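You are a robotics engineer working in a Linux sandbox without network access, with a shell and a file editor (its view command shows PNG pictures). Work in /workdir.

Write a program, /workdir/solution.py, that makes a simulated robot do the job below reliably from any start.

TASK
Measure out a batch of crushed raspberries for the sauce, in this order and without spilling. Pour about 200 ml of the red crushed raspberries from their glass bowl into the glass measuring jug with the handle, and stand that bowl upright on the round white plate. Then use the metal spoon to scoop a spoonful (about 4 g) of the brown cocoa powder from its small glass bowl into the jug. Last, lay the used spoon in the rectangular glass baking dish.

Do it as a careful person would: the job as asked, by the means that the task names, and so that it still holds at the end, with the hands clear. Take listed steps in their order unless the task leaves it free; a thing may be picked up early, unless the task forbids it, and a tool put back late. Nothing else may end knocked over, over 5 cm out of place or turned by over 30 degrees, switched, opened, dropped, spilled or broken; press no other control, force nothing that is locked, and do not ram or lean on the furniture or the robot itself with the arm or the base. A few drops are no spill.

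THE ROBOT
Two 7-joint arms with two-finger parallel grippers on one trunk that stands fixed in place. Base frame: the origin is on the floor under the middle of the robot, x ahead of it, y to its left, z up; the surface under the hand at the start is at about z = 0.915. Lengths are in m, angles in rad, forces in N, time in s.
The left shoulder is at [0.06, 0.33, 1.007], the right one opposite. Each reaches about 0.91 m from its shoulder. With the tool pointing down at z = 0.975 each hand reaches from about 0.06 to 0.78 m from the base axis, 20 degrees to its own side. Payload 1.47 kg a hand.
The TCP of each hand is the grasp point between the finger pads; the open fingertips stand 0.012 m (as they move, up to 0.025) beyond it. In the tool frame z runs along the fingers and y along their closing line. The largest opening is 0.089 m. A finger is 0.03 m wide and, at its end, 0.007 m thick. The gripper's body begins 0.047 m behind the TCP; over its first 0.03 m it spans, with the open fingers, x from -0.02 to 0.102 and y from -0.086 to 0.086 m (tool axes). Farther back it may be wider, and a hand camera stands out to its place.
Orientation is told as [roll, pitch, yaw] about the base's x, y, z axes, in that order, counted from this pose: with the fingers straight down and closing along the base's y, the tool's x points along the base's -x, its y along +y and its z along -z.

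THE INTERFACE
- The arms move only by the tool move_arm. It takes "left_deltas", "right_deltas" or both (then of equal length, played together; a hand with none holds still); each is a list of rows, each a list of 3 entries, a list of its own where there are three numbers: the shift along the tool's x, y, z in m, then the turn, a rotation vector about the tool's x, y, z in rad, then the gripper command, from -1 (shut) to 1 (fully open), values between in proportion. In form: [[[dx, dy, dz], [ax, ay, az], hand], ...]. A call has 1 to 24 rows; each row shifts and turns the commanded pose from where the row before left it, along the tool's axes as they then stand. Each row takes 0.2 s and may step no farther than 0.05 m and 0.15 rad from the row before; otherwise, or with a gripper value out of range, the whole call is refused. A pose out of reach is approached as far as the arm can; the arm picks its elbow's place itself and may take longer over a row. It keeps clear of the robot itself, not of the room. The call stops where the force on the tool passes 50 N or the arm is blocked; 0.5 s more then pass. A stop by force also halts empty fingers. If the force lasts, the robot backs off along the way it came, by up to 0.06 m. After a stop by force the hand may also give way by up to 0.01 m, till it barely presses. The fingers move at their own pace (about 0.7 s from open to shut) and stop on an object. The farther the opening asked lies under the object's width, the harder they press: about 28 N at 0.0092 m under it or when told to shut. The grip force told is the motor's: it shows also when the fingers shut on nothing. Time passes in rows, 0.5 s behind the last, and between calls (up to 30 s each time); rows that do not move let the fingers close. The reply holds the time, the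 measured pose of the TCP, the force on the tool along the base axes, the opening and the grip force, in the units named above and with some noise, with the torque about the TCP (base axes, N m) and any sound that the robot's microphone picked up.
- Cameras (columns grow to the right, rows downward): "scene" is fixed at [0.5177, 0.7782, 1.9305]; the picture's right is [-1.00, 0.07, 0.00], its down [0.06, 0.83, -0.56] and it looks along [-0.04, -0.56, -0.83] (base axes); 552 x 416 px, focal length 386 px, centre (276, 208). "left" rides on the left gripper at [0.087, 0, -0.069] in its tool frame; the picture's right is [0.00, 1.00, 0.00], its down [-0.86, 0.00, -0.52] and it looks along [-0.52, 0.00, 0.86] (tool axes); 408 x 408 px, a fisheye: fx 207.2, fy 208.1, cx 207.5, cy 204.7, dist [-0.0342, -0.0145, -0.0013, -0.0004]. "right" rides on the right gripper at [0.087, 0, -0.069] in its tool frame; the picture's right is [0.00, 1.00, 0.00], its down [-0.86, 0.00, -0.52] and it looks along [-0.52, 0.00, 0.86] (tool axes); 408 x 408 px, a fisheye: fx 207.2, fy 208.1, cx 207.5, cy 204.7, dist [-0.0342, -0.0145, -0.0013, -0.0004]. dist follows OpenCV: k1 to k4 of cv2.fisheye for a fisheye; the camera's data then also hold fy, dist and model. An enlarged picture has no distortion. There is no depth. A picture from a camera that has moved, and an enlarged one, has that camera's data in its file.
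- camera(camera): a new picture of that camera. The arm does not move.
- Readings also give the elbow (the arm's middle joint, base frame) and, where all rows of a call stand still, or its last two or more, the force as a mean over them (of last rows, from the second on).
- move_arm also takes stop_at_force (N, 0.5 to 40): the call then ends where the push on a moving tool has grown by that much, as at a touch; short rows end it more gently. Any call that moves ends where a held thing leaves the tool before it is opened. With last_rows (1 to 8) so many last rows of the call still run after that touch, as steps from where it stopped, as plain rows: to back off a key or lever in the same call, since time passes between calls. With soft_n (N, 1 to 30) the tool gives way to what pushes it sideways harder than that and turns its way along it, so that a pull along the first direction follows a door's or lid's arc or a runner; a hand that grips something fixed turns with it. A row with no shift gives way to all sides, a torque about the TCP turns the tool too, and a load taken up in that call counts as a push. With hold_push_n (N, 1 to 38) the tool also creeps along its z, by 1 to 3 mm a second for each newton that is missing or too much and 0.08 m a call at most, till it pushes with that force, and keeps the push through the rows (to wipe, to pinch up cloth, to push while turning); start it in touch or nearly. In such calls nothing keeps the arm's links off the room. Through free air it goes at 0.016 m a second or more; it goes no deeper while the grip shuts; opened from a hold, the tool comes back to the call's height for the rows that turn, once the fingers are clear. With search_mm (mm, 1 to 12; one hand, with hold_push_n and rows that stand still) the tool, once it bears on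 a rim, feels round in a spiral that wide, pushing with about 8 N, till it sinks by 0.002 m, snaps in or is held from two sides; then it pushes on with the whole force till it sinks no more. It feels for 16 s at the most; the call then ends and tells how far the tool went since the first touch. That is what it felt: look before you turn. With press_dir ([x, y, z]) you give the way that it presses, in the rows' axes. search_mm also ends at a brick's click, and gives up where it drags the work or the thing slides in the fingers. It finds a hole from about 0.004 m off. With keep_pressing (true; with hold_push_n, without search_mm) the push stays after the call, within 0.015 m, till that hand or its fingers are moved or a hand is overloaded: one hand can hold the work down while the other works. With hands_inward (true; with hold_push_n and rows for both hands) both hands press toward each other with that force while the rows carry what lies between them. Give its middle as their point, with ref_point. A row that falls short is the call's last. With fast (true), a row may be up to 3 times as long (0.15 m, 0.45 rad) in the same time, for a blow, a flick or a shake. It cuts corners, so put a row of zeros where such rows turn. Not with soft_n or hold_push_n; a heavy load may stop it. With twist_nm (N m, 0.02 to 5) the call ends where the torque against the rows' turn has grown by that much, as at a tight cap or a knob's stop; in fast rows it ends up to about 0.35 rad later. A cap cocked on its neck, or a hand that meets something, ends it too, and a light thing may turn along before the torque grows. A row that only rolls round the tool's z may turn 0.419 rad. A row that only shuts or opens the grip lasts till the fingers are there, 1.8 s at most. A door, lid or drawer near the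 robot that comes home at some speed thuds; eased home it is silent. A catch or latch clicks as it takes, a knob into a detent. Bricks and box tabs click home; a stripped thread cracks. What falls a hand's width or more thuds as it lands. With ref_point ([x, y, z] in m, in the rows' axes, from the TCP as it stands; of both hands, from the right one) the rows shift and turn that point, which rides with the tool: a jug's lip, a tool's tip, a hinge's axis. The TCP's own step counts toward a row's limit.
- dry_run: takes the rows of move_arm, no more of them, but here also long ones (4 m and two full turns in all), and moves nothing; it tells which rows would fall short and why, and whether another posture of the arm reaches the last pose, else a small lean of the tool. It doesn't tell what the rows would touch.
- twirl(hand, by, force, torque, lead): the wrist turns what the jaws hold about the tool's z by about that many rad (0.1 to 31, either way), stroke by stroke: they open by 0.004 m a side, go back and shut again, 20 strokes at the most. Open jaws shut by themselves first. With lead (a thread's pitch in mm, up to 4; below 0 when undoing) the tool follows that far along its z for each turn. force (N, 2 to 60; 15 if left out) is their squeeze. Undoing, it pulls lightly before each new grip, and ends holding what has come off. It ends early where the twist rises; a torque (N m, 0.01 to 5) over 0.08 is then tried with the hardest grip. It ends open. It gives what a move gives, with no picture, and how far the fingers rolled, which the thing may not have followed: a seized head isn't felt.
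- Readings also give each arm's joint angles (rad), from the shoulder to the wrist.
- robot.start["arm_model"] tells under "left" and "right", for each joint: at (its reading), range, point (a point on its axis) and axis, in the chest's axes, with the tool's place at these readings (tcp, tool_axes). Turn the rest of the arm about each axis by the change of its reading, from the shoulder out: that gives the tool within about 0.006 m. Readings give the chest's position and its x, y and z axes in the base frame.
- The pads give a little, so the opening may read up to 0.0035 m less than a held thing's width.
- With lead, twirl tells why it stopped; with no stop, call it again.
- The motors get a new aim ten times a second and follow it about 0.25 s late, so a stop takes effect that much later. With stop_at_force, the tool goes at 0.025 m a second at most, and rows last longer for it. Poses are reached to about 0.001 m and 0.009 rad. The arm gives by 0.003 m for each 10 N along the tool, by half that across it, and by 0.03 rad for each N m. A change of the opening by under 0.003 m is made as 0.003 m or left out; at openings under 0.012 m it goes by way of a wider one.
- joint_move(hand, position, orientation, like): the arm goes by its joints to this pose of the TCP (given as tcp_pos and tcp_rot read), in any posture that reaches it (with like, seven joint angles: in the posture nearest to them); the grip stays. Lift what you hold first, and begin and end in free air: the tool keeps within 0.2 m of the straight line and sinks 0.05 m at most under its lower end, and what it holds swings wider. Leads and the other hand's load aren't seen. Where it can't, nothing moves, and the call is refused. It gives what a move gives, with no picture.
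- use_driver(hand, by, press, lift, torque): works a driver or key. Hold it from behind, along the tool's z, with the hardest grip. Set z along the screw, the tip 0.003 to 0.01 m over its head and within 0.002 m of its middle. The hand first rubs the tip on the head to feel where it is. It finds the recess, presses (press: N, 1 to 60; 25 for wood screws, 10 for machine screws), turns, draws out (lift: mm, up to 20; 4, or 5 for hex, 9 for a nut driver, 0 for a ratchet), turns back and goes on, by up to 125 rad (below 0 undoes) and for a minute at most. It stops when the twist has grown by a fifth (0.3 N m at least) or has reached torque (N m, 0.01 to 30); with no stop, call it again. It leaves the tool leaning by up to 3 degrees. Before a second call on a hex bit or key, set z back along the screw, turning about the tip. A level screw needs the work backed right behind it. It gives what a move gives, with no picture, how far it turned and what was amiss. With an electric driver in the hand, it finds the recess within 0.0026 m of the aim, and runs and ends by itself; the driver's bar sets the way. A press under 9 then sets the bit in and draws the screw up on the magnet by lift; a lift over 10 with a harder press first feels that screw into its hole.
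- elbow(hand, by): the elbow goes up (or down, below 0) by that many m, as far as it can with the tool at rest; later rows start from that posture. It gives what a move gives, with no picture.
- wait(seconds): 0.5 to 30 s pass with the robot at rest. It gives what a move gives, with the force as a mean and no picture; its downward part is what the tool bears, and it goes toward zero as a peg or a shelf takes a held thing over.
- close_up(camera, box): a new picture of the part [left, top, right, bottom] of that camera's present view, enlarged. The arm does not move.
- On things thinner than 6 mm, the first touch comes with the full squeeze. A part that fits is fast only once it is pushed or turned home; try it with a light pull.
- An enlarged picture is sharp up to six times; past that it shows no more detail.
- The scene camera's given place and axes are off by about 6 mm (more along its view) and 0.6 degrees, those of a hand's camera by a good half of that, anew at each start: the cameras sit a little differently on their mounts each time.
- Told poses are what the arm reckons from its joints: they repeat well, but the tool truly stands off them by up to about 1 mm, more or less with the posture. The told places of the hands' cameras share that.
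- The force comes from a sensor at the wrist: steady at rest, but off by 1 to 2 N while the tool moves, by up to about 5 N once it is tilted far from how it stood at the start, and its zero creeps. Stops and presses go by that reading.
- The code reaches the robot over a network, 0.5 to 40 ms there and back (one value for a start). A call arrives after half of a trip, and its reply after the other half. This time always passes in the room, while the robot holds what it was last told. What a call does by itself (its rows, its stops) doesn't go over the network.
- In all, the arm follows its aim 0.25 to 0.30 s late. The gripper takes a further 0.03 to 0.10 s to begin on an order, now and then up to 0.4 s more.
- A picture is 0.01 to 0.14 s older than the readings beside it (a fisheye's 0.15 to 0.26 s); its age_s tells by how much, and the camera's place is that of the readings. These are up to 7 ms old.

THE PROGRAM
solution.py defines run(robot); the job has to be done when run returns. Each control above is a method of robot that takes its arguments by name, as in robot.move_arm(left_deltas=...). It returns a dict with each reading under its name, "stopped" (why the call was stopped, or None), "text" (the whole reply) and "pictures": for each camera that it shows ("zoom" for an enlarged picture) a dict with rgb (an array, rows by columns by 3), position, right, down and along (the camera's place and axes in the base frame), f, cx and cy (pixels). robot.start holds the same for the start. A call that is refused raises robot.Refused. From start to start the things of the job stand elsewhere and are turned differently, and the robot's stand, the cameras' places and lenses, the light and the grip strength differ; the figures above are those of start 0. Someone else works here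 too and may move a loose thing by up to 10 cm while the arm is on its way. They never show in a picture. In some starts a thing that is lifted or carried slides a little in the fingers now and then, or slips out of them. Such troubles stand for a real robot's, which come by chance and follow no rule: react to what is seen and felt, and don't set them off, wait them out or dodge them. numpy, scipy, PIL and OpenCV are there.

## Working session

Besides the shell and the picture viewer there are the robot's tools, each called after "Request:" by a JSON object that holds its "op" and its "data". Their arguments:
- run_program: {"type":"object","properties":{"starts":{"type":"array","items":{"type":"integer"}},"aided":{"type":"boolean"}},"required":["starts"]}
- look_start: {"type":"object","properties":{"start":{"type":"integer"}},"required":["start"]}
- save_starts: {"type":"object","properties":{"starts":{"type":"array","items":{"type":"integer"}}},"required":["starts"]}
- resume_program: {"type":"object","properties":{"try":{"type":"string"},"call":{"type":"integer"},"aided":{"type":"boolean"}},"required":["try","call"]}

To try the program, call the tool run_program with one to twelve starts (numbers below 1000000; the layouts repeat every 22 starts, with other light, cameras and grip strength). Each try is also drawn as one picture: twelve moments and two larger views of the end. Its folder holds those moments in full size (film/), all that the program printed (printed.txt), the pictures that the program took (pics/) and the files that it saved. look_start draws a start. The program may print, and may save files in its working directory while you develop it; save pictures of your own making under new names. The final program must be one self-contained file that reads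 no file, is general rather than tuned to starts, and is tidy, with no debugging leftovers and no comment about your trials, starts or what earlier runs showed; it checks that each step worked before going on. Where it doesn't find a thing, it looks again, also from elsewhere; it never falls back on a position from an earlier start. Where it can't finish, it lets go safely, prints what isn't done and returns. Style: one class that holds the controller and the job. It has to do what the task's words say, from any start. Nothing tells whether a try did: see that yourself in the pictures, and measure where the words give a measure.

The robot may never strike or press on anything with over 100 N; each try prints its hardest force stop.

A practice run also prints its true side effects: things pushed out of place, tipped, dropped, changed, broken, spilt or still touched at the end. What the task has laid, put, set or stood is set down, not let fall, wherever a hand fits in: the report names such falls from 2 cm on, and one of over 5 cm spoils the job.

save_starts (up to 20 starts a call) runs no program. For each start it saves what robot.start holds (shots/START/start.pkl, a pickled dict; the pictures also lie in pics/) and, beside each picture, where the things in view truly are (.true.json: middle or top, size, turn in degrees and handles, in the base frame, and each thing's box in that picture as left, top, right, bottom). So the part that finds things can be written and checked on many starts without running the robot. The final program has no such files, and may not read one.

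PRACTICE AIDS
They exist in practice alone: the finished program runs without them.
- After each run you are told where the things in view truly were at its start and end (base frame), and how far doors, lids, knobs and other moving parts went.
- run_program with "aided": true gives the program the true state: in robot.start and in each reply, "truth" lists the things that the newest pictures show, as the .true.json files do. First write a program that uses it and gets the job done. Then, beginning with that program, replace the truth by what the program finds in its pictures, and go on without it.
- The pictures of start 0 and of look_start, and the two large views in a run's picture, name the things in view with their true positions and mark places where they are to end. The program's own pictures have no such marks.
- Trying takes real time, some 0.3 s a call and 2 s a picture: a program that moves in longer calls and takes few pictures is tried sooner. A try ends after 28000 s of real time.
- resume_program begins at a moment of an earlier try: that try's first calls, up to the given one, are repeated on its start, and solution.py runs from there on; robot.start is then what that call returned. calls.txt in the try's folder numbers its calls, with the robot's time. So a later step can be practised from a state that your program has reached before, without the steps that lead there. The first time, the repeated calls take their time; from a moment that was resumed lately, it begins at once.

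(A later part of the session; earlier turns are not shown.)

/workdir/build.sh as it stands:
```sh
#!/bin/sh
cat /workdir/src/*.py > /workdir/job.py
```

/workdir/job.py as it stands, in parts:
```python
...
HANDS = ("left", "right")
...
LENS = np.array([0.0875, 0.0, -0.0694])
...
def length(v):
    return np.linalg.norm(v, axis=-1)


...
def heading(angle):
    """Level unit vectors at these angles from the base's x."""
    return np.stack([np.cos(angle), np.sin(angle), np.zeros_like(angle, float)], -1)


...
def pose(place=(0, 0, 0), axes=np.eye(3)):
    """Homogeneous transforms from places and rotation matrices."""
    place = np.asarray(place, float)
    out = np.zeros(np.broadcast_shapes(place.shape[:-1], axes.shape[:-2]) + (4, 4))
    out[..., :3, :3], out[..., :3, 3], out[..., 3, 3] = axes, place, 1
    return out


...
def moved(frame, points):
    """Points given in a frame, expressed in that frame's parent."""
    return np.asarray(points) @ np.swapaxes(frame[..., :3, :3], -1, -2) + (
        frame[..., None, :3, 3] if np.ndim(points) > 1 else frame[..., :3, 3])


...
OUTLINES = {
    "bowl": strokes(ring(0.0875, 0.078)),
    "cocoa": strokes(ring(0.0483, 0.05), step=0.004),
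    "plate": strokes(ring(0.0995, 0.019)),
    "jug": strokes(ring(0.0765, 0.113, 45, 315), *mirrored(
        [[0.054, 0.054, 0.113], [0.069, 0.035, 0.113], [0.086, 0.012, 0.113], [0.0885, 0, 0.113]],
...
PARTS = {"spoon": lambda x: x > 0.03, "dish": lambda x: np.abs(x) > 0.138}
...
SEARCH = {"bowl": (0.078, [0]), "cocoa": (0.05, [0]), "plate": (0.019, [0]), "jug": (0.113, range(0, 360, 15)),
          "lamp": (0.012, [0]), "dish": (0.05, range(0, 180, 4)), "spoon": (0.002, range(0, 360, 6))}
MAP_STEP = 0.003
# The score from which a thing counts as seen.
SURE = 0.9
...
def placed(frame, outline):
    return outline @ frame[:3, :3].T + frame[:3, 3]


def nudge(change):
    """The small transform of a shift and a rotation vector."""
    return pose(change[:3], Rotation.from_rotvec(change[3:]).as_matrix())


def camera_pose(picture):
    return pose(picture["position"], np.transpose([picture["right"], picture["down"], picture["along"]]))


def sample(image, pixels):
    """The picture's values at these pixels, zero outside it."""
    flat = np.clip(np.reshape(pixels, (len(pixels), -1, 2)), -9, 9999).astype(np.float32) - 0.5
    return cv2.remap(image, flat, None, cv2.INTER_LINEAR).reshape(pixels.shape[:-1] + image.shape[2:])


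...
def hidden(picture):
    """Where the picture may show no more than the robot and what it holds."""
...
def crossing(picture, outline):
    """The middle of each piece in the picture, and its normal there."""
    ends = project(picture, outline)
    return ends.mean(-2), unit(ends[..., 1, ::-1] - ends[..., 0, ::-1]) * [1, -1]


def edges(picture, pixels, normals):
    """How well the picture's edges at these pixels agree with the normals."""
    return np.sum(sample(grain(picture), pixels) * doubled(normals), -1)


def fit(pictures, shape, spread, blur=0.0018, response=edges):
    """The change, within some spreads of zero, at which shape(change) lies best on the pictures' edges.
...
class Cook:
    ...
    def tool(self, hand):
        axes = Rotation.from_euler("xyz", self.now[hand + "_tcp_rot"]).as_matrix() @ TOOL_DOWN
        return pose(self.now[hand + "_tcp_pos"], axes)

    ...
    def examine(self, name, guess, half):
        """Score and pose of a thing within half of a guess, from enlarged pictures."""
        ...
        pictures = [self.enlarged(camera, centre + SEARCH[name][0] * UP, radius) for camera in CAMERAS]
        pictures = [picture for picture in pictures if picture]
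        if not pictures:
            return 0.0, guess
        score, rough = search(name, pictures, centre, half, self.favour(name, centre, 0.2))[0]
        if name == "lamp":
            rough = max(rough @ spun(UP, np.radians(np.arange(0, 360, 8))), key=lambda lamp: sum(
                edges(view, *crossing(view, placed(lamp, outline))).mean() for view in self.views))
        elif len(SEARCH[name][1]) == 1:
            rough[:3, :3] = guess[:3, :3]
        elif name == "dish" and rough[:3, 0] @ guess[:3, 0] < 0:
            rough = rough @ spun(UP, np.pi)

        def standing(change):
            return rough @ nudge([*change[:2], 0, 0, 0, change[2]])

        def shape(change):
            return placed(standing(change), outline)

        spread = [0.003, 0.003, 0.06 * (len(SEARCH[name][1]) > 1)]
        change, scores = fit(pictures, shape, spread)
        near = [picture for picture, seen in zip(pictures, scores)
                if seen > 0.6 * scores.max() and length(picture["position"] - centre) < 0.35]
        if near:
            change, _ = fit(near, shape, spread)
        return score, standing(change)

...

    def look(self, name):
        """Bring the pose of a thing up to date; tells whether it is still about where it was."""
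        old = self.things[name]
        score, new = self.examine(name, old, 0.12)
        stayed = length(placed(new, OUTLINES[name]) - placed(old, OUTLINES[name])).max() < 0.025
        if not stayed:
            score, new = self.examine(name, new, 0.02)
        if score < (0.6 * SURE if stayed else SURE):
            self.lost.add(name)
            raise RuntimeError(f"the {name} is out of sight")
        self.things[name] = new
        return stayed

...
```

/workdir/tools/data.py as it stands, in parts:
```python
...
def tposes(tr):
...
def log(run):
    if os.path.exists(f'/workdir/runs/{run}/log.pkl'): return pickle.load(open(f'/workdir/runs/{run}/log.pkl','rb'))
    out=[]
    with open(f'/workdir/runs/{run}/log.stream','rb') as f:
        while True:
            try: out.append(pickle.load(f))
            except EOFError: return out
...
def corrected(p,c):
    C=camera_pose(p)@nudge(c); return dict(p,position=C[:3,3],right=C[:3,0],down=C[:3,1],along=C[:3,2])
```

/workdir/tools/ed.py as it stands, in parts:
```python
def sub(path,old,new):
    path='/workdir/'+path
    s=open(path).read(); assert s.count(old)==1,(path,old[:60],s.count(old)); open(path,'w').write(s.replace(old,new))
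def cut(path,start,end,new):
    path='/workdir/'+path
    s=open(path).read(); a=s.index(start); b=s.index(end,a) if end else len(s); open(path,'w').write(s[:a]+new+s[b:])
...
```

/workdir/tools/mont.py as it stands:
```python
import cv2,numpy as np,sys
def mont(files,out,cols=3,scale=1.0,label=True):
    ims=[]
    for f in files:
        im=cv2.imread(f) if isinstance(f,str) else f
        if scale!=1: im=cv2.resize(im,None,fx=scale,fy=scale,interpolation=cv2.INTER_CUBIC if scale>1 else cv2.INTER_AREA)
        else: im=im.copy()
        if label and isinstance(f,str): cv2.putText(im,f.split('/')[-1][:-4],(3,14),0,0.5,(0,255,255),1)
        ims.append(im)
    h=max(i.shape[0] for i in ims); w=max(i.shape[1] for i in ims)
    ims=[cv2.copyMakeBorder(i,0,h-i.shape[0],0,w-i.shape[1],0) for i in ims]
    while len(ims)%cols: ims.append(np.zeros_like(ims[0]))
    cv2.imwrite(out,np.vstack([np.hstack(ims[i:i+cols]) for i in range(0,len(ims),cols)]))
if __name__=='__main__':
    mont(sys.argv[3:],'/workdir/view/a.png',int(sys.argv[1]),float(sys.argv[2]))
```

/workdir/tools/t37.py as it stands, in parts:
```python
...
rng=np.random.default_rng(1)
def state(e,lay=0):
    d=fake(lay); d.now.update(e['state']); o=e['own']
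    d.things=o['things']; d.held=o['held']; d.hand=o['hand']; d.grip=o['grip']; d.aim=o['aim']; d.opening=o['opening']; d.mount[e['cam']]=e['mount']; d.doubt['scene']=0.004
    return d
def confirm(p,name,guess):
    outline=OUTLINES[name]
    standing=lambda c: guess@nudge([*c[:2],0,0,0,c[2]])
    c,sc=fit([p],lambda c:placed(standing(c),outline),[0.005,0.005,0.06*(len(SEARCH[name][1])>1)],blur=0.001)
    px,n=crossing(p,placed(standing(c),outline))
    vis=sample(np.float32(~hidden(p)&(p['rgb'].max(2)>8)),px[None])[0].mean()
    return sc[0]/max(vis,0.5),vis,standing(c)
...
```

```bash
cd /workdir; cat src/d_job.py
```

```text
    # --------------------------------------------------------------- handling

    def check_hold(self):
        """Raise if the fingers have lost their load."""
        if self.held and (self.now[self.hand + "_gripper_width"] < 0.0015 or "left the tool" in (self.now.get("stopped") or "")):
            name = self.held
            self.leave(self.in_hand(), COUNTER)
            self.lost.add(name)
            raise RuntimeError(f"the {name} slipped out of the fingers")

    def slipping(self):
        """Whether the held thing has slid so far that it should be set down and taken anew."""
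        change = np.linalg.inv(self.first_grip) @ self.grip
        shift, angle = (self.grip - self.first_grip)[:3, 3], length(turn_vector(change[:3, :3]))
        if self.held == "bowl":
            return self.regrips < 3 and (shift[2] > 0.01 or angle > 0.125)
        return self.regrips < 6 and (length(shift) > 0.02 or angle > 0.3)

    def move(self, hand, way, **options):
        stopped = self.follow(hand, way, **options)
        self.check_hold()
        if stopped:
            raise RuntimeError(stopped)

    def go(self, hand, posture):
        arrived = self.travel(hand, posture)
        self.check_hold()
        if not arrived:
            raise RuntimeError(f"the {hand} arm found no free way")

    def carry(self, way, **options):
        """Lead the held thing through the poses."""
        self.move(self.hand, np.asarray(way) @ self.grip, **options)

    def leave(self, thing, floor):
        """Note that the held thing now rests below this pose."""
        place = [*thing[:2, 3], floor + RESTING.get(self.held, 0)]
        self.things[self.held], self.held = pose(place, turn(UP, bearing(thing[:3, 0]))), None

    def pick_up(self, name, hand, grip, thing, posture):
        """Take a thing that stands at this pose, unless it turns out to have been moved."""
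        opening, least, most, hover, near = PINCH[name]
        self.park(HANDS[hand == "left"])
        self.things[name], self.opening[hand] = thing, opening
        self.go(hand, posture)

        def over(height):
            return self.things[name] @ pose(height * self.approach(name)) @ grip

        for height in (hover, near):
            self.move(hand, [over(height)], speed=0.08)
            if not self.look(name):
                return self.move(hand, [self.shifted(hand, (hover - height) * UP)])
            if name == "bowl" and not self.fills:
                self.fills = [(volume, 3) for volume in self.contents(name, [hand])]
        if name == "bowl" and not self.fills:
            self.fills = [(volume, 1) for volume in self.contents(name, CAMERAS)]
            if not self.fills:
                raise RuntimeError("the level in the bowl does not show")
        self.move(hand, [over(near)], speed=0.08)
        if name == "bowl":
            self.move(hand, [over(0)], speed=0.025, stop_at_force=6)
        else:
            self.move(hand, [over(0.006)], speed=0.025, stop_at_force=4)
            self.follow(hand, [over(-0.008)], speed=0.01, stop_at_force=3)
        if not least < self.set_fingers(hand, 0.0) < most:
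            self.set_fingers(hand, opening)
            raise RuntimeError(f"no sound grip on the {name}")
        thing = self.things.pop(name)
        self.vacated.setdefault(name, thing)
        self.held, self.hand = name, hand
        self.grip = self.first_grip = np.linalg.inv(thing) @ self.tool(hand)
        self.move(hand, [self.shifted(hand, 0.02 * UP)], speed=0.03)
        self.carry([self.picking(name, thing[None]).ways[0, -1]], speed=0.08)

    def put_down(self, way):
        """Lower the held thing along the way till it touches, let go and draw back."""
        name, hand, place = self.held, self.hand, way[-1]
        self.carry([*way[:-1], pose(0.012 * UP) @ place], speed=0.06, spin=0.3)
        touched = self.follow(hand, [pose(-0.02 * UP) @ place @ self.grip], speed=0.01, stop_at_force=3)
        self.check_hold()
        if not touched:
            self.carry([way[-2]], speed=0.06)
            raise RuntimeError(f"the {name} met no support")
        self.leave(self.in_hand(), place[2, 3] - RESTING.get(name, 0))
        self.set_fingers(hand, PINCH[name][0])
        self.withdraw(hand, self.things[name][:3, :3] @ self.approach(name))
        self.look(name)
        self.park(hand)

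    def withdraw(self, hand, direction):
        """Draw the empty fingers away in about this direction, as far as the arm's reach allows."""
        self.follow(hand, [self.shifted(hand, 0.05 * direction)], speed=0.06)
        self.follow(hand, [self.shifted(hand, 0.03 * (UP + self.inward(hand)))], speed=0.12)

    def bring(self, target, stage, later=()):
        """Carry the held thing to the start of a stage at the target; gives the index of the way to take."""
        for _ in range(5):
            self.look_in_hand()
            if target and self.slipping():
                raise RuntimeError(f"the {self.held} has slid in the fingers")
            first = stage()
            plan = (self.chain(self.held, self.hand, self.grip, [first, *(step() for step in later)], True)
                    or self.chain(self.held, self.hand, self.grip, [first], True))
            if plan is None:
                self.move(self.hand, [self.shifted(self.hand, 0.012 * (UP + self.inward(self.hand)))], speed=0.06)
                self.raise_elbow(self.hand)
                continue
            _, index, posture = plan
            if first.level:
                for leg in self.transit(self.aim[self.hand], first.ways[index, 0] @ self.grip):
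                    self.move(self.hand, leg, speed=0.1, spin=0.4)
                    self.raise_elbow(self.hand)
            else:
                self.go(self.hand, posture)
            if target is None or self.look(target):
                self.look_in_hand()
                if not (target and self.slipping()):
                    return index
        raise RuntimeError(f"the {self.held} could not be brought to the {target or 'counter'}")

    def takers(self, name, stages, later):
        """The best grips of each hand for the stages, each with its cost and the stages that it can run through."""
        takers = []
        for hand in HANDS:
            own = []
            for extra, grip in self.grips(name, bool(later)):
                for steps, more in [(stages + later, 0)] + [(stages, 6)] * bool(later):
                    wanted = not own or extra + more < own[0][0] + (7 if later else 1.5)
                    plan = wanted and self.chain(name, hand, grip, steps)
                    if plan:
                        own = sorted(own + [(plan[0] + extra + more, hand, grip, steps)], key=lambda taker: taker[0])
                        break
            takers += own[:3]
        if not takers:
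            raise RuntimeError(f"the place for the {name} is out of reach")
        return sorted(takers, key=lambda taker: taker[0])

    def hold_for(self, name, stages, later=()):
        """Get a thing into a hand that can run through the stages, and if possible through the later ones too.

        Where that hand cannot take it as it lies, or the wrong hand holds it, it is set down in between.
        """
        ready = (self.held and not self.slipping()
                 and self.chain(name, self.hand, self.grip, [stage() for stage in stages], True))
        detour = 3 if name == "spoon" else 20
        for _ in range(7):
            if self.held and ready:
                return
            if not self.held:
                self.look_round()
            takers = self.takers(name, [stage() for stage in stages], [stage() for stage in later])
            if self.held:
                resting, detour = self.resting(takers), 20
                self.regrips += self.slipping()
                self.put_down(resting.ways[self.bring(None, lambda: resting)])
                continue
            movers = [(takers[0][0] + detour + extra, hand, grip, [])
                      for extra, grip in self.grips(name, name == "bowl") for hand in HANDS]
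            lifting, best = self.lifting(name), (np.inf,)
            for cost, hand, grip, steps in takers + movers:
                plan = cost < best[0] and self.chain(name, hand, grip, [lifting] + steps)
                if plan and cost + 0.5 * plan[0] < best[0]:
                    best = cost + 0.5 * plan[0], bool(steps), hand, grip, lifting.ways[plan[1], 1], plan[2]
            if len(best) == 1:
                raise RuntimeError(f"the {name} is out of reach")
            ready = best[1]
            self.pick_up(name, *best[2:])
        raise RuntimeError(f"the {name} could not be taken")

    # ---------------------------------------------------------------- the job

    def fill(self):
        """The ml that the bowl held at first: the weighted mean of those estimates that agree."""
        volumes, weights = np.transpose(self.fills)
        middle = volumes[np.argmin(np.abs(volumes - volumes[:, None]) @ weights)]
        return np.average(volumes, weights=weights * (np.abs(volumes - middle) < 30))

    def poured(self):
        return self.fill() - self.kept if self.fills else 0.0

    def pour(self):
        """Tilt the bowl as far as its fill calls for, read the level in the jug, and tilt on for the rest."""
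        if self.poured() > BATCH - 10:
            return
        self.hold_for("bowl", [self.pouring], [self.standing])
        direction, lip = POURS[self.bring("jug", self.pouring, [self.standing])]

        def tilt():
            return np.degrees(np.arccos(min(self.in_hand()[2, 2], 1)))

        def tilt_to(goal, spin):
            tilts = np.linspace(tilt(), goal, 2 + int(abs(goal - tilt()) / 6))[1:]
            self.carry(self.pouring_pose(direction, lip, tilts), speed=0.08, spin=spin)

        try:
            tilt_to(np.interp(self.fill() + 120, KEPT[::-1], TILTS[::-1]), 0.3)
            if not self.look("jug"):
                raise RuntimeError("the jug has been moved")
            for _ in range(5):
                wanted = BATCH if self.poured() > 0.5 * BATCH else 0.78 * BATCH
                tilt_to(np.interp(self.fill() - wanted, KEPT[::-1], TILTS[::-1]), 0.1)
                self.call("wait", seconds=6)
                self.check_hold()
                self.look_in_hand()
                self.kept = min(self.kept, np.interp(tilt(), TILTS, KEPT))
                self.fills += [(volume + self.kept, 1) for volume in self.contents("jug", set(CAMERAS) - {self.hand})]
                if self.poured() > BATCH - 10:
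                    return
        finally:
            if self.held:
                tilt_to(0, 0.4)
        raise RuntimeError("the jug holds too little")

    def stand_bowl(self):
        if self.held or not self.on_plate():
            self.hold_for("bowl", [self.standing])
            index = self.bring("plate", self.standing)
            self.put_down(self.standing().ways[index])
        if not self.on_plate():
            raise RuntimeError("the bowl is not on the middle of the plate")

    def spoonful(self):
        """The g of cocoa on the spoon."""
        return 0.13 * self.brown_area() ** 1.5

    def add_cocoa(self):
        """Scoop, see how much the spoon holds and tip it into the jug; scoop again if that was far too little."""
        for _ in range(4):
            if self.cocoa > 0.65 * SPOONFUL:
                return
            if not self.loaded:
                self.hold_for("spoon", [self.scooping, self.tipping], [self.laying])
                index = self.bring("cocoa", self.scooping, [self.tipping, self.laying])
                way = self.scooping().ways[index]
                self.scoops.append(COMPASS[index])
                self.loaded = True
                self.carry(way, speed=0.03, spin=0.35)
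            index = self.bring("jug", self.tipping, [self.laying])
            way, before = self.tipping().ways[index], self.spoonful()
            self.carry(way[:-1], speed=0.05, spin=0.5)
            self.call("wait", seconds=2)
            self.carry([way[-1], way[0]], speed=0.05, spin=0.6)
            self.look_in_hand()
            self.cocoa, self.loaded = self.cocoa + before - self.spoonful(), False
        if self.cocoa <= 0.65 * SPOONFUL:
            raise RuntimeError("the spoon brings up too little cocoa")

    def lay_spoon(self):
        if self.held or not self.in_dish():
            self.hold_for("spoon", [self.laying])
            index = self.bring("dish", self.laying)
            self.put_down(self.laying().ways[index])
        if not self.in_dish():
            raise RuntimeError("the spoon does not lie in the dish")

    def recover(self):
        """After a mishap: free the empty hands and find what has gone out of sight."""
        self.call("wait", seconds=0.5)
        for hand in HANDS:
            self.aim[hand] = self.tool(hand)
            if not (self.held and hand == self.hand):
                if self.aim[hand][2, 3] < COUNTER + 0.13:
                    self.set_fingers(hand, 0.03)
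                    self.withdraw(hand, UP)
                self.park(hand)
        if self.lost:
            names, self.lost = [name for name in SEARCH if name in self.lost], set()
            self.seek(names)

    def persist(self, step):
        """Try a step till it has worked; gives the last trouble if it never does."""
        trouble = None
        for _ in range(6):
            try:
                if trouble:
                    self.recover()
                return step()
            except (RuntimeError, self.robot.Refused) as error:
                trouble = str(error)
        return trouble
```

```bash
cd /workdir; cat dev.py; cat solution.py; cat tools/t37.py; cat tools/ed.py
```

```text
import sys,pickle,time,os
from job import *
np.set_printoptions(precision=4,suppress=True,linewidth=200)
T0=time.time()
class Dev(Cook):
    def __init__(s,robot):
        if 'arm_model' not in robot.start: robot.start['arm_model']=pickle.load(open('/workdir/shots/0/start.pkl','rb'))['arm_model']
        if not set(CAMERAS)<=set(robot.start.get('pictures') or {}): robot.start['pictures']={c:robot.camera(camera=c)['pictures'][c] for c in CAMERAS}
        super().__init__(robot); s.log=[]; s.tr={}; s.note(robot.start)
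    keep=staticmethod(lambda tag: True)
    def note(s,r):
        for t in r.get('truth',[]) or []: s.tr[t['name']]=t
    def call(s,c,**a):
        try: r=super().call(c,**a)
        except s.robot.Refused as e: print('REFUSED',c,e); raise
        s.note(r)
        if r.get('stopped'): s.debug('   STOP',c,r['stopped'][:130])
        for k,p in (r.get('pictures') or {}).items() if s.keep(getattr(s,'tag','')) else ():
            s.put(dict(tag=getattr(s,'tag',''),cam=a.get('camera'),kind=k,pic=p,truth=dict(s.tr),state={k:v for k,v in s.now.items() if k not in('pictures','text','truth','arm_model')}))
        return r
    def truth(s,n):
        for k,t in s.tr.items():
            if n in k: return t
    def know(s):
        for k,n in dict(bowl='empty glass',jug='jug',cocoa='cocoa',plate='plate',dish='dish',spoon='spoon').items():
            t=s.truth(n if n!='dish' else 'baking dish')
            if t is None: continue
            c=np.array(t['centre']); c[2]=t['foot_top_z'][0]; a=np.radians(t['yaw'])
            if k=='jug': c=c+heading(a)*0.027
            s.things[k]=pose(c,turn(UP,a))
    def say(s,h,tag=''):
        l=s.now; T=s.tool(h); A=s.aim[h]
        print(f"{tag} t={l['clock']} {h} p={T[:3,3]} err={((T-A)[:3,3]*1000).round(1)} F={l[h+'_force']} mF={l.get(h+'_mean force')} T={l[h+'_torque']} w={l[h+'_gripper_width']} gf={l[h+'_gripper_force']} q={l[h+'_joint angles']}")
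    def cam(s,c,tag=''):
        s.tag=tag; return s.call('camera',camera=c)['pictures'][c]
    def camdata(s,c):
        if c=='scene':
            if not hasattr(s,'scene_'): s.scene_=(s.robot.start.get('pictures') or {}).get('scene') or s.cam('scene')
            return s.scene_
        T=s.tool(c); A=T[:3,:3]@LENS_AXES
        return dict(position=moved(T,LENS),right=A[:,0],down=A[:,1],along=A[:,2],f=207.2,fy=208.1,cx=207.5,cy=204.7,dist=[-0.0342,-0.0145,-0.0013,-0.0004],model='fisheye')
    def zoom(s,c,P,rad,tag=''):
        s.tag=tag
        cd=s.camdata(c); P=np.array(P,float); u=project(cd,P); k=cd['f']*rad/np.linalg.norm(P-cd['position'])
        W,H=(552,416) if c=='scene' else (408,408)
        box=[int(max(0,u[0]-k)),int(max(0,u[1]-k)),int(min(W,u[0]+k)),int(min(H,u[1]+k))]
        return s.call('close_up',camera=c,box=box)['pictures']['zoom']
    def debug(s,*a): print(f"[{s.now['clock']:.0f}]",*a,file=open('debug.txt','a'))
    def true(s,k):
        t=s.tr.get(dict(bowl='empty glass bowl',jug='glass measuring jug',cocoa='small bowl of cocoa',plate='side plate',dish='glass baking dish',spoon='spoon').get(k))
        if k=='lamp' and s.tr: return s.lamp_truth()
        if t is None: return None
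        c=np.array(t['centre']); a=np.radians(t['yaw'])
        if k!='spoon': c[2]=t['foot_top_z'][0]
        if k=='jug': c=c+heading(a)*0.027
        return pose(c,turn(UP,a))
    def err(s,k,T=None):
        t=s.true(k); T=s.things[k] if T is None else T
        if t is None: return ''
        dy=np.degrees(wrap(bearing(T[:3,0])-bearing(t[:3,0])))
        return f"{k}:{((T-t)[:3,3]*1000).round().astype(int).tolist()}"+(f"y{(dy+90)%180-90 if k=='dish' else dy:.0f}" if k in('jug','dish','spoon','lamp') else '')
    def true3(s,k):
        t=s.tr.get(dict(bowl='empty glass bowl',spoon='spoon')[k])
        if t is None: return ''
        T=s.in_hand(); c=moved(T,[0,0,0.0395 if k=='bowl' else 0])
        return f"err={((c-t['centre'])*1000).round(1)} tilt est {np.degrees(np.arccos(np.clip(T[2,2],-1,1))):.1f} true {t['tilt']}"
    def examine(s,name,guess,half):
        s.tag='ex_'+name; r=super().examine(name,guess,half)
        s.debug('  examine',name,half,round(float(r[0]),2),s.err(name,r[1]),'shift',(length((r[1]-guess)[:3,3])*1000).round()); return r
    def look_in_hand(s):
        s.tag='ih_'+s.held; g=s.grip; super().look_in_hand(); c=g@np.linalg.inv(s.grip)
        s.debug('  in hand',s.held,s.true3(s.held),'turned',np.degrees(turn_vector(c[:3,:3])).round(1),'w',s.now[s.hand+'_gripper_width'])
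    def contents(s,n,c):
        s.tag='L'+n; r=super().contents(n,c); s.debug('  contents',n,np.round(r),'kept',np.round(s.kept)); return r
    def recover(s): s.debug('RECOVER',s.why); super().recover()
    def persist(s,step):
        def f():
            try: return step()
            except Exception as e: s.why=repr(e); s.debug('TROUBLE',s.why); raise
        s.debug('STEP',step.__name__,'wall',round(time.time()-T0)); r=super().persist(f)
        if step.__name__=='pour' and s.fills: s.debug('  poured',round(s.fill()-s.kept),'fill',round(s.fill()),'kept',round(s.kept))
        if step.__name__=='survey': s.debug(*[s.err(k) for k in s.things])
        return r
    def look_round(s): s.tag='round'; super().look_round()
    def pick_up(s,name,hand,grip,thing,posture):
        s.debug('pick',name,hand,'tool z',(grip[:3,2]).round(2),'x',grip[:3,0].round(2),'yaw',np.degrees(bearing(thing[:3,0])).round()); super().pick_up(name,hand,grip,thing,posture)
        s.debug('  picked',s.held,s.now[hand+'_gripper_width'],s.now[hand+'_gripper_force'],s.held and s.true3(name))
    def put_down(s,way):
        n=s.held; s.debug('put',n,way[-1][:3,3],np.degrees(bearing(way[-1][:3,0])).round()); super().put_down(way); s.debug('  put done',s.err(n))
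    def takers(s,*a):
        t=time.process_time(); r=super().takers(*a); s.debug('takers',[(round(float(c),1),h,g[:3,2].round(2).tolist(),len(st)) for c,h,g,st in r],f'{time.process_time()-t:.1f}s'); return r
    def bring(s,target,*a):
        s.debug('bring',target); r=super().bring(target,*a); s.debug('  way',r); return r
    def free_spots(s,r):
        o=super().free_spots(r); s.debug('  spots',len(o),o[:4].round(3).tolist()); return o
    def travel(s,hand,goal):
        r=super().travel(hand,goal)
        if not r or np.abs(s.joints(hand)-goal).max()>0.7: s.debug('  travel',hand,r,(s.joints(hand)-goal).round(2))
        return r
    def put(s,e):
        e['mount']=s.mount.get(e['cam']); e['own']=dict(things=dict(s.things),held=s.held,hand=s.hand,grip=s.grip,aim=dict(s.aim),opening=dict(s.opening))
        with open('log.stream','ab') as f: pickle.dump(e,f)
    def save(s): s.debug('END wall',round(time.time()-T0),'cpu',round(time.process_time()))
    def brown_area(s):
        s.tag='brown'; r=super().brown_area(); s.debug('  brown',round(float(r),2)); return r
    def reach(self, hand, goals, preference=0.0):
        """Go to the best of these tool poses; gives its index, or None."""
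        goals = np.reshape(goals, (-1, 4, 4))
        q, miss = self.postures(hand, goals)
        merit = self.merit(hand, q, miss)
        score = np.minimum(merit, 0.04) + preference - 0.002 * np.abs(q - self.joints(hand)).max(1)
        for i in np.argsort(-np.where(merit > 0.005, score, -1))[:3]:
            if merit[i] > 0.005 and self.travel(hand, q[i]):
                return i
        return None

    def eye(s,h,eye,target):
        a=unit(np.array(target)-eye); G=[]
        d0=unit(np.cross(a,np.cross(a,UP+[1e-3,0,0])))
        for r in np.arange(0,6.28,0.3927):
            d=turn(a,r)@d0; R=Rotation.from_matrix(np.c_[np.cross(d,a),d,a]@LENS_AXES.T).as_matrix()
            G.append(pose(np.array(eye)-R@LENS,R))
        i=s.reach(h,np.array(G),0.01*np.cos(np.arange(0,6.28,0.3927)))
        if i is None: print('NO VIEW',h,eye)
        return i
def go(robot,job):
    d=Dev(robot)
    try: job(d)
    except RuntimeError as e: print('FAIL',e); d.debug('FAIL',e)
    finally: d.save()
class Fake:
    Refused=RuntimeError
    def __init__(s,n):
        import json
        s.start=pickle.load(open(f'/workdir/shots/{n}/start.pkl','rb'))
        s.start['truth']=[t for c in ('left','right','scene') for t in json.load(open(f'/workdir/shots/{n}/pics/000_{c}.true.json'))['things']]
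def spoon_str(t):
    c=np.array(t['centre']); h=np.array(t['handles'][0]); ft=t['foot_top_z']
    return f"c={c} yaw={t['yaw']} tilt={t['tilt']} pitch~{np.degrees(np.arcsin(np.clip((h[2]+0.001-c[2])/0.0265,-1,1))):.0f} ext={ft[1]-ft[0]:.3f}"
TIP=np.array([0.095,0,0.003])
def spoon_pose(tip,u,P,roll=0):
    R=turn(UP,bearing(u))@turn([0,1,0],np.radians(P))@turn([1,0,0],np.radians(roll))
    return pose(np.array(tip)-R@TIP,R)
def grab_spoon(d,h,lean=30,back=0.022):
    t=d.truth('spoon'); S=np.array(t['centre']); u=heading(np.radians(t['yaw']))
    lean=np.radians(lean); z=-UP*np.cos(lean)+u*np.sin(lean); R=tool_axes(z,np.cross(-UP,u))
    d.set_fingers(h,0.025)
    G=S-u*back-u*0.025*np.sin(lean); G[2]=0.947
    print('reach',d.reach(h,pose(G+UP*0.06,R)))
    d.follow(h,[pose(G+UP*0.02,R),pose(G,R)],speed=0.08); d.follow(h,[pose(G-UP*0.012,R)],speed=0.01,stop_at_force=3)
    d.set_fingers(h,0); d.say(h,'gripped')
    grip=np.linalg.inv(d.tool(h))@pose(S,turn(UP,bearing(u)))
    d.follow(h,[d.shifted(h,UP*0.12)],speed=0.06); print('lift',spoon_str(d.truth('spoon')))
    return grip
_know=Dev.know
def know(s):
    _know(s)
    s.things['spoon'][2,3]+=0.009
    s.things['lamp']=s.lamp_truth()
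Dev.know=know

CLOTH=[(.831,-.141),(.875,-.295),(.72,-.235),(.78,-.19),(.727,-.04),(.826,-.336),(.86,-.285),(.829,-.28),(.87,-.285),(.875,-.285),(.492,-.806),(.87,-.29),(.827,-.241),(.85,-.245),(.86,-.242),(.78,-.19),(.87,-.185),(.82,-.335),(.83,-.235),(.86,-.258),(.865,-.29),(.819,-.296)]
JUGS={}
def layout_of(s):
    import json
    if not JUGS:
        for n in range(22):
            JUGS[n]=[t['centre'] for t in json.load(open(f'/workdir/shots/{n}/pics/000_scene.true.json'))['things'] if t['name'] in('side plate','spoon')]
    me=np.array([s.truth('side plate')['centre'],s.truth('spoon')['centre']])
    return min(JUGS,key=lambda n:length(np.array(JUGS[n])-me).min())
def lamp_truth(s):
    n=layout_of(s); R=turn(UP,np.radians(-45 if n==10 else 0))
    return pose(np.r_[CLOTH[n],0.915]+R@[-0.027,-0.2435,0],R)
Dev.lamp_truth=lamp_truth
PARK=np.array([-1.31, -0.39, 0, 1.9, 1.25, 2.19, -1.7])
def fake(n):
    d=Dev(Fake(n)); d.know()
    for h in HANDS: d.now[h+'_joint angles']=PARK; d.opening[h]=0.0; d.aim[h]=d.forward(h,PARK)[0][0]
    return d
def true_spoon(d):
    t=d.truth('spoon'); return pose(t['centre'],turn(UP,np.radians(t['yaw'])))
def pick(d,h,lean):
    S=true_spoon(d); g=d.spoon_grip(lean); r=d.chain(h,g,SPOON_BALLS,[d.picking(S)])
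    d.set_fingers(h,0.025); assert d.travel(h,r[1])
    S=true_spoon(d)
    d.follow(h,[pose(UP*0.07)@S@g,pose(UP*0.006)@S@g],speed=0.08); d.follow(h,[pose(-UP*0.006)@S@g],speed=0.01,stop_at_force=3)
    d.set_fingers(h,0); g2=np.linalg.inv(S)@d.tool(h); print('gripped',d.now[h+'_gripper_width'],d.now[h+'_gripper_force'],(g2-g)[:3,3])
    d.follow(h,[d.shifted(h,UP*0.08)],speed=0.06); print('lift',spoon_str(d.truth('spoon')))
    d.load[h]=d.carried(SPOON_BALLS,g2)
    return g2
import sys; sys.path.insert(0,'/workdir')
from dev import *
def run(robot): go(robot,job)
def job(d):
    n=layout_of(d); depth=(0,-0.004,0,-0.008)[n%4]
    if d.persist(d.survey): return
    def scoop():
        d.hold_for("spoon",[d.scooping,d.tipping],[d.laying])
        i=d.bring("cocoa",d.scooping,[d.tipping,d.laying])
        d.debug('scoop',depth,i); d.tag='before'; d.enlarged(d.hand,moved(d.things['cocoa'],0.03*UP),0.07)
        d.carry(d.scooping(depth).ways[i],speed=0.03,spin=0.35)
        d.debug('  scooped',d.true3('spoon'),d.err('cocoa')); d.look_in_hand(); d.brown_area()
        i=d.bring("jug",d.tipping,[d.laying]); d.brown_area()
        d.tag='side'; d.enlarged('scene',moved(d.in_hand(),SPOON_HEAD),0.05,0.0002)
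        J=d.things['jug']; spots=d.free_spots(0.05); spots=spots[np.argsort(length(spots[:,:3]-J[:3,3]))]
        ROUND['jug2']=(0.1,0.115); d.things['jug2']=J
        try:
            for spot in spots[:12]:
                d.things['jug']=pose(spot[:3]-0.03*UP)
                if d.chain('spoon',d.hand,d.grip,[d.tipping()],True): break
            way=d.tipping().ways[d.bring(None,d.tipping)]; d.brown_area()
        finally: d.things['jug']=d.things.pop('jug2')
        d.carry(way[:-1],speed=0.05,spin=0.5); d.call('wait',seconds=2); d.carry([way[-1],way[0]],speed=0.05,spin=0.6)
        d.look_in_hand(); d.brown_area()
    for step in (scoop,d.lay_spoon):
        r=d.persist(step)
        if r: print('FAIL',r); return
from data import *
import glob,collections
rng=np.random.default_rng(1)
def state(e,lay=0):
    d=fake(lay); d.now.update(e['state']); o=e['own']
    d.things=o['things']; d.held=o['held']; d.hand=o['hand']; d.grip=o['grip']; d.aim=o['aim']; d.opening=o['opening']; d.mount[e['cam']]=e['mount']; d.doubt['scene']=0.004
    return d
def confirm(p,name,guess):
    outline=OUTLINES[name]
    standing=lambda c: guess@nudge([*c[:2],0,0,0,c[2]])
    c,sc=fit([p],lambda c:placed(standing(c),outline),[0.005,0.005,0.06*(len(SEARCH[name][1])>1)],blur=0.001)
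    px,n=crossing(p,placed(standing(c),outline))
    vis=sample(np.float32(~hidden(p)&(p['rgb'].max(2)>8)),px[None])[0].mean()
    return sc[0]/max(vis,0.5),vis,standing(c)
if __name__=='__main__':
  R=collections.defaultdict(list)
  for run in sorted(glob.glob('/workdir/runs/031*')):
    L=log(run.split('/')[-1]); cnt=collections.Counter()
    for e in L:
        if e['tag'].startswith('ex_') and e['cam']!='scene':
            name=e['tag'][3:]; T=tposes(e['truth']).get(name)
            if T is None or length(e['pic']['position']-T[:3,3])>0.36 or cnt[name]>7: continue
            cnt[name]+=1
            d=state(e); p=d.corrected(e['cam'],e['pic'])
            g=T@nudge([*rng.uniform(-0.008,0.008,2),0,0,0,rng.uniform(-0.06,0.06)]); s,vis,N=confirm(p,name,g)
            err=(np.linalg.inv(T)@N)[:2,3]*1000
            bad=[]
            for k in range(3):
                g=T@pose(heading(rng.uniform(0,6.3))*rng.uniform(0.03,0.1)); s2,_,N2=confirm(p,name,g)
                bad.append(s2)
            R[name].append((s,vis,abs(err[0]),abs(err[1]),max(bad)))
  for k,v in R.items():
    v=np.array(v); print(k,len(v))
    for i,n in enumerate(('score','vis','ex','ey','bad')): print('  ',n,np.quantile(v[:,i],[0,0.05,0.25,0.5,0.9,1]).round(2))
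    print('   worst',v[np.argsort(-np.hypot(v[:,2],v[:,3]))[:4]].round(2).tolist())
def sub(path,old,new):
    path='/workdir/'+path
    s=open(path).read(); assert s.count(old)==1,(path,old[:60],s.count(old)); open(path,'w').write(s.replace(old,new))
def cut(path,start,end,new):
    path='/workdir/'+path
    s=open(path).read(); a=s.index(start); b=s.index(end,a) if end else len(s); open(path,'w').write(s[:a]+new+s[b:])
A='src/a1_head.py'; A2='src/a2_shapes.py'; B='src/b_motion.py'; C1='src/c1_look.py'; C2='src/c2_plan.py'; D='src/d_job.py'
```

```bash
cd /workdir/tools; cat data.py | head -60; cat > t38.py <<'EOF'
from t37 import *
def confirm2(p,name,guess):
    outline=OUTLINES[name]
    standing=lambda c: guess@nudge([*c[:2],0,0,0,c[2]])
    c,sc=fit([p],lambda c:placed(standing(c),outline),[0.005,0.005,0.06*(len(SEARCH[name][1])>1)],blur=0.001)
    px,n=crossing(p,placed(standing(c),outline))
    shown=sample(np.float32(~hidden(p)&(p['rgb'].max(2)>8)),px[None])[0]
    ag=edges(p,px,n)
    part=PARTS.get(name,np.zeros_like)(outline[:,0,0]).astype(int)
    s=np.bincount(part,ag)/np.maximum(np.bincount(part,shown),0.4*np.bincount(part))
    return s,np.bincount(part,shown)/np.bincount(part),standing(c),sc[0]/max(shown.mean(),0.5)
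R=collections.defaultdict(list)
for run in sorted(glob.glob('/workdir/runs/03[01]*')):
    try: L=log(run.split('/')[-1])
    except Exception as ex: print(run,ex); continue
    cnt=collections.Counter()
    for e in L:
        if e['tag'].startswith('ex_') and e['cam']!='scene' and 'own' in e:
            name=e['tag'][3:]; T=tposes(e['truth']).get(name)
            if T is None or length(e['pic']['position']-T[:3,3])>0.36 or cnt[name]>5: continue
            cnt[name]+=1
            d=state(e); p=d.corrected(e['cam'],e['pic'])
            g=T@nudge([*rng.uniform(-0.008,0.008,2),0,0,0,rng.uniform(-0.06,0.06)]); s,vis,N,s0=confirm2(p,name,g)
            err=(np.linalg.inv(T)@N)[:2,3]*1000
            bad=[]
            for k in range(3):
                g=T@pose(heading(rng.uniform(0,6.3) if k or name!='spoon' else rng.choice([0,np.pi]))*rng.uniform(0.025,0.1)); s2,_,N2,_=confirm2(p,name,g)
                if length((N2-T)[:3,3])>0.006: bad.append(s2.min())
            R[name].append((s.min(),s0,vis.min(),abs(err[0]),abs(err[1]),max(bad+[0])))
for k,v in R.items():
    v=np.array(v); print(k,len(v))
    for i,n in enumerate(('score','old','vis','ex','ey','bad')): print('  ',n,np.quantile(v[:,i],[0,0.05,0.25,0.5,0.9,1]).round(2))
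    print('   worst',v[np.argsort(-np.hypot(v[:,3],v[:,4]))[:4]].round(2).tolist())
EOF
cd /workdir; ./build.sh; cd tools; time python t38.py
```

```text
import sys,pickle,json,glob
sys.path.insert(0,'/workdir'); sys.path.insert(0,'/workdir/tools')
from dev import *
from mont import mont
NAMES=dict(bowl='empty glass bowl',jug='glass measuring jug',cocoa='small bowl of cocoa',plate='side plate',dish='glass baking dish',spoon='spoon')
def tposes(tr):
    o={}
    for k,n in NAMES.items():
        t=tr.get(n)
        if t is None or 'foot_top_z' not in t: continue
        c=np.array(t['centre']); a=np.radians(t['yaw'])
        if k!='spoon': c[2]=t['foot_top_z'][0]
        if k=='jug': c=c+heading(a)*0.027
        o[k]=pose(c,turn(UP,a))
    return o
def log(run):
    if os.path.exists(f'/workdir/runs/{run}/log.pkl'): return pickle.load(open(f'/workdir/runs/{run}/log.pkl','rb'))
    out=[]
    with open(f'/workdir/runs/{run}/log.stream','rb') as f:
        while True:
            try: out.append(pickle.load(f))
            except EOFError: return out
def shot(n):
    f=Fake(n); tr={t['name']:t for t in f.start['truth'] if 'foot_top_z' in t}
    return f.start,tposes(tr)
def ortho(pic,T,z,hx,hy,res):
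    x,y=np.meshgrid(np.arange(-hx,hx,res),-np.arange(-hy,hy,res))
    u=project(pic,moved(T,np.stack([x,y,z+0*x],-1).reshape(-1,3))).reshape(x.shape+(2,)).astype(np.float32)
    return cv2.remap(pic['rgb'],u[...,0],u[...,1],cv2.INTER_LINEAR)
def bgr(im): return np.ascontiguousarray(im[...,::-1])
def draw(pic,outl,im=None,s=3,col=(0,255,0)):
    if im is None: im=cv2.resize(bgr(pic['rgb']),None,fx=s,fy=s,interpolation=cv2.INTER_CUBIC)
    for a in np.clip(project(pic,outl).mean(1),-99,2000): cv2.circle(im,tuple(int(v) for v in (a*s-0.5)*16),16,col,-1,cv2.LINE_AA,4)
    return im
def toolof(st,h): return Cook.tool(type('x',(),dict(now=st))(),h)
def mount(p,T,spread=[.002,.002,.003]+[.004]*3):
    C=camera_pose(p)
    shape=lambda c: placed(C@np.linalg.inv(nudge(c))@np.linalg.inv(C)@T,FINGER_EDGES)
    return fit([p],shape,spread,blur=0)
def corrected(p,c):
    C=camera_pose(p)@nudge(c); return dict(p,position=C[:3,3],right=C[:3,0],down=C[:3,1],along=C[:3,2])
spoon 66
   score [0.   0.18 0.54 0.71 0.89 0.97]
   old [0.57 0.6  0.69 0.75 0.85 0.92]
   vis [0.   0.16 0.44 0.84 1.   1.  ]
   ex [ 0.03  0.28  1.17  2.11  4.72 13.29]
   ey [ 0.07  0.3   0.83  1.56  3.11 14.7 ]
   bad [0.   0.   0.06 0.15 0.35 0.54]
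   worst [[0.0, 0.79, 0.0, 7.33, 14.7, 0.16], [0.73, 0.69, 1.0, 13.29, 4.95, 0.26], [0.1, 0.67, 0.17, 12.27, 0.41, 0.12], [0.62, 0.69, 0.85, 5.83, 2.53, 0.15]]
cocoa 9
   score [0.89 0.91 0.95 1.02 1.14 1.19]
   old [0.83 0.85 0.9  0.95 1.04 1.07]
   vis [0.85 0.86 0.89 0.95 0.97 0.97]
   ex [0.68 0.81 1.35 1.48 3.42 3.61]
   ey [0.28 0.34 0.56 1.38 2.89 2.97]
   bad [0.1  0.11 0.15 0.24 0.58 0.59]
   worst [[0.95, 0.9, 0.94, 3.38, 2.79, 0.58], [1.0, 0.96, 0.89, 3.61, 1.38, 0.1], [0.94, 0.88, 0.97, 1.48, 2.97, 0.13], [0.89, 0.83, 0.95, 3.13, 0.45, 0.59]]
jug 8
   score [0.67 0.71 0.84 0.98 1.11 1.12]
   old [0.61 0.65 0.74 0.87 1.02 1.02]
   vis [0.62 0.63 0.64 0.82 0.91 0.91]
   ex [0.06 0.11 0.27 0.66 1.74 2.4 ]
   ey [0.14 0.42 0.95 1.08 1.9  2.14]
   bad [0.12 0.13 0.16 0.19 0.36 0.45]
   worst [[0.85, 0.74, 0.91, 2.4, 0.94, 0.12], [0.92, 0.82, 0.91, 1.11, 2.14, 0.14], [1.11, 1.02, 0.62, 1.46, 1.8, 0.32], [1.05, 0.94, 0.64, 0.06, 1.59, 0.23]]
dish 13
   score [0.32 0.35 0.38 0.39 0.54 0.58]
   old [0.34 0.38 0.44 0.46 0.53 0.56]
   vis [0.5  0.5  0.5  0.66 0.66 0.68]
   ex [0.15 0.17 1.45 3.54 5.53 6.35]
   ey [0.07 0.11 0.83 1.67 4.34 9.35]
   bad [0.13 0.15 0.24 0.34 0.44 0.49]
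   worst [[0.52, 0.53, 0.5, 5.55, 9.35, 0.41], [0.58, 0.56, 0.5, 6.35, 3.44, 0.49], [0.37, 0.45, 0.66, 5.44, 0.33, 0.13], [0.38, 0.45, 0.66, 5.06, 0.13, 0.24]]
real	0m13.201s
user	0m12.777s
sys	0m0.540s
```

```bash
cd /workdir/tools; cp -r ../src ../old/src_031; cat > e1.py <<'EOF'
from ed import *
cut(C1,'    def look(self, name):','    def look_round','''    def confirm(self, name):
        """Whether a hand's camera, from close by, shows a thing about where it was; if so, refine its pose."""
        old, outline = self.things[name], OUTLINES[name]
        distance, camera = min((length(moved(self.tool(hand), LENS) - old[:3, 3]), hand) for hand in HANDS)
        if distance > 0.35 or name == "dish":
            return False
        picture = self.picture(camera)
        change, _ = fit([picture], lambda change: placed(old @ slide(change), outline),
                        [0.005, 0.005, 0.06 * (name not in PLAIN)], blur=0.001)
        pixels, normals = crossing(picture, placed(old @ slide(change), outline))
        part = PARTS.get(name, np.zeros_like)(outline[:, 0, 0]).astype(int)
        shown = np.bincount(part, sample(np.float32(~hidden(picture)), pixels[None])[0])
        scores = (np.bincount(part, edges(picture, pixels, normals)) / (shown + 1))[shown > 0.35 * np.bincount(part)]
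        if len(scores) and scores.min() > 0.6:
            self.things[name] = old @ slide(change)
            return True
        return False

    def look(self, name):
        """Bring the pose of a thing up to date; tells whether it is still about where it was."""
        if self.confirm(name):
            return True
        old = self.things[name]
        score, new = self.examine(name, old, 0.12)
        stayed = length(placed(new, OUTLINES[name]) - placed(old, OUTLINES[name])).max() < 0.025
        if not stayed:
            score, new = self.examine(name, new, 0.02)
        if score < (SURE / 4 if stayed else SURE):
            self.lost.add(name)
            raise RuntimeError(f"the {name} is out of sight")
        self.things[name] = new
        return stayed

''')
sub(C1,'''        elif len(SEARCH[name][1]) == 1:''','''        elif name in PLAIN:''')
cut(C1,'        def standing(change):','        change, scores = fit(pictures','''        def shape(change):
            return placed(rough @ slide(change), outline)

        spread = [0.003, 0.003, 0.06 * (name not in PLAIN)]
''')
sub(C1,'return score, standing(change)','return score, rough @ slide(change)')
sub(A2,'MAP_STEP = 0.003','PLAIN = ("bowl", "cocoa", "plate")\nMAP_STEP = 0.003')
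sub(A2,'''def camera_pose(picture):''','''def slide(change):
    """The transform of a shift along x and y and a turn about z."""
    return nudge([*change[:2], 0, 0, 0, change[2]])


def camera_pose(picture):''')
EOF
python e1.py; cd ..; ./build.sh; cat tools/sim.py | head -120
```

```text
"""Kinematic stand-in: runs the job with perfect vision and my own arm model."""
from data import *
import time
class Sim(Dev):
    verbose=False
    def debug(s,*a):
        if s.verbose: print(*a)
    def setq(s,h,q):
        T=s.forward(h,q)[0][0]; s.now[h+'_joint angles']=q; s.now[h+'_tcp_pos']=T[:3,3]; s.now[h+'_tcp_rot']=Rotation.from_matrix(T[:3,:3]@TOOL_DOWN.T).as_euler('xyz')
    def call(s,c,**a):
        s.calls+=1; s.now['stopped']=None
        if c=='elbow': h=a['hand']; s.setq(h,s.solve(h,s.tool(h)[None],s.joints(h)[None],30,rise=4)[0][0])
        return s.now
    def follow(s,h,way,speed=0.15,spin=0.6,**o):
        rows=s.rows(h,way,speed,spin); s.calls+=1+len(rows)//24; s.now['clock']+=0.2*len(rows)+0.5
        q=s.joints(h)[None]; stop=None
        if o.get('stop_at_force')==3: rows=rows[:max(1,int(len(rows)*(0.375 if s.held else 0.43)))]; stop='touch'
        for _,g in rows:
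            q,miss=s.solve(h,g[None],q,4)
            if miss[0]>0.012: stop='the arm fell short'; s.debug('SHORT',h); s.shorts+=1; break
            s.aim[h]=g
        s.setq(h,q[0]); s.twist=max(s.twist,abs(q[0,2]))
        s.now[h+'_gripper_width']=max(s.opening[h],0.008)
        return stop
    def look(s,n): return True
    def look_round(s): pass
    def look_in_hand(s): pass
    def contents(s,n,c): return [348.] if n=='bowl' else []
    def spoonful(s): s.flip=not s.flip; return 4.0*s.flip
    def true3(s,k): return ''
    def seek(s,n): pass
    def pick_up(s,name,hand,grip,*a): s.picks.append(f"{name[0]}{hand[0].upper()}"); super().pick_up(name,hand,grip,*a)
def sim(n,verbose=False):
    f=fake(n); f.__class__=Sim; d=f; d.verbose=verbose; d.calls=0; d.shorts=0; d.flip=False; d.picks=[]; d.twist=0; d.why=''
    d.views=[dict(d.cameras[c],doubt=0.005) for c in CAMERAS]
    for h in HANDS: d.setq(h,PARK)
    return d
if __name__=='__main__':
    v='-v' in sys.argv
    for n in [int(a) for a in sys.argv[1:] if a!='-v']:
        d=sim(n,v); t=time.process_time(); res=[]
        for step in (d.pour,d.stand_bowl,d.add_cocoa,d.lay_spoon):
            r=d.persist(step)
            if r: res.append((step.__name__,r)); break
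        print(n,' '.join(d.picks),res,d.why,f"calls {d.calls} clock {d.now['clock']:.0f} shorts {d.shorts} twist {d.twist:.1f} cpu {time.process_time()-t:.0f}",flush=True)
```

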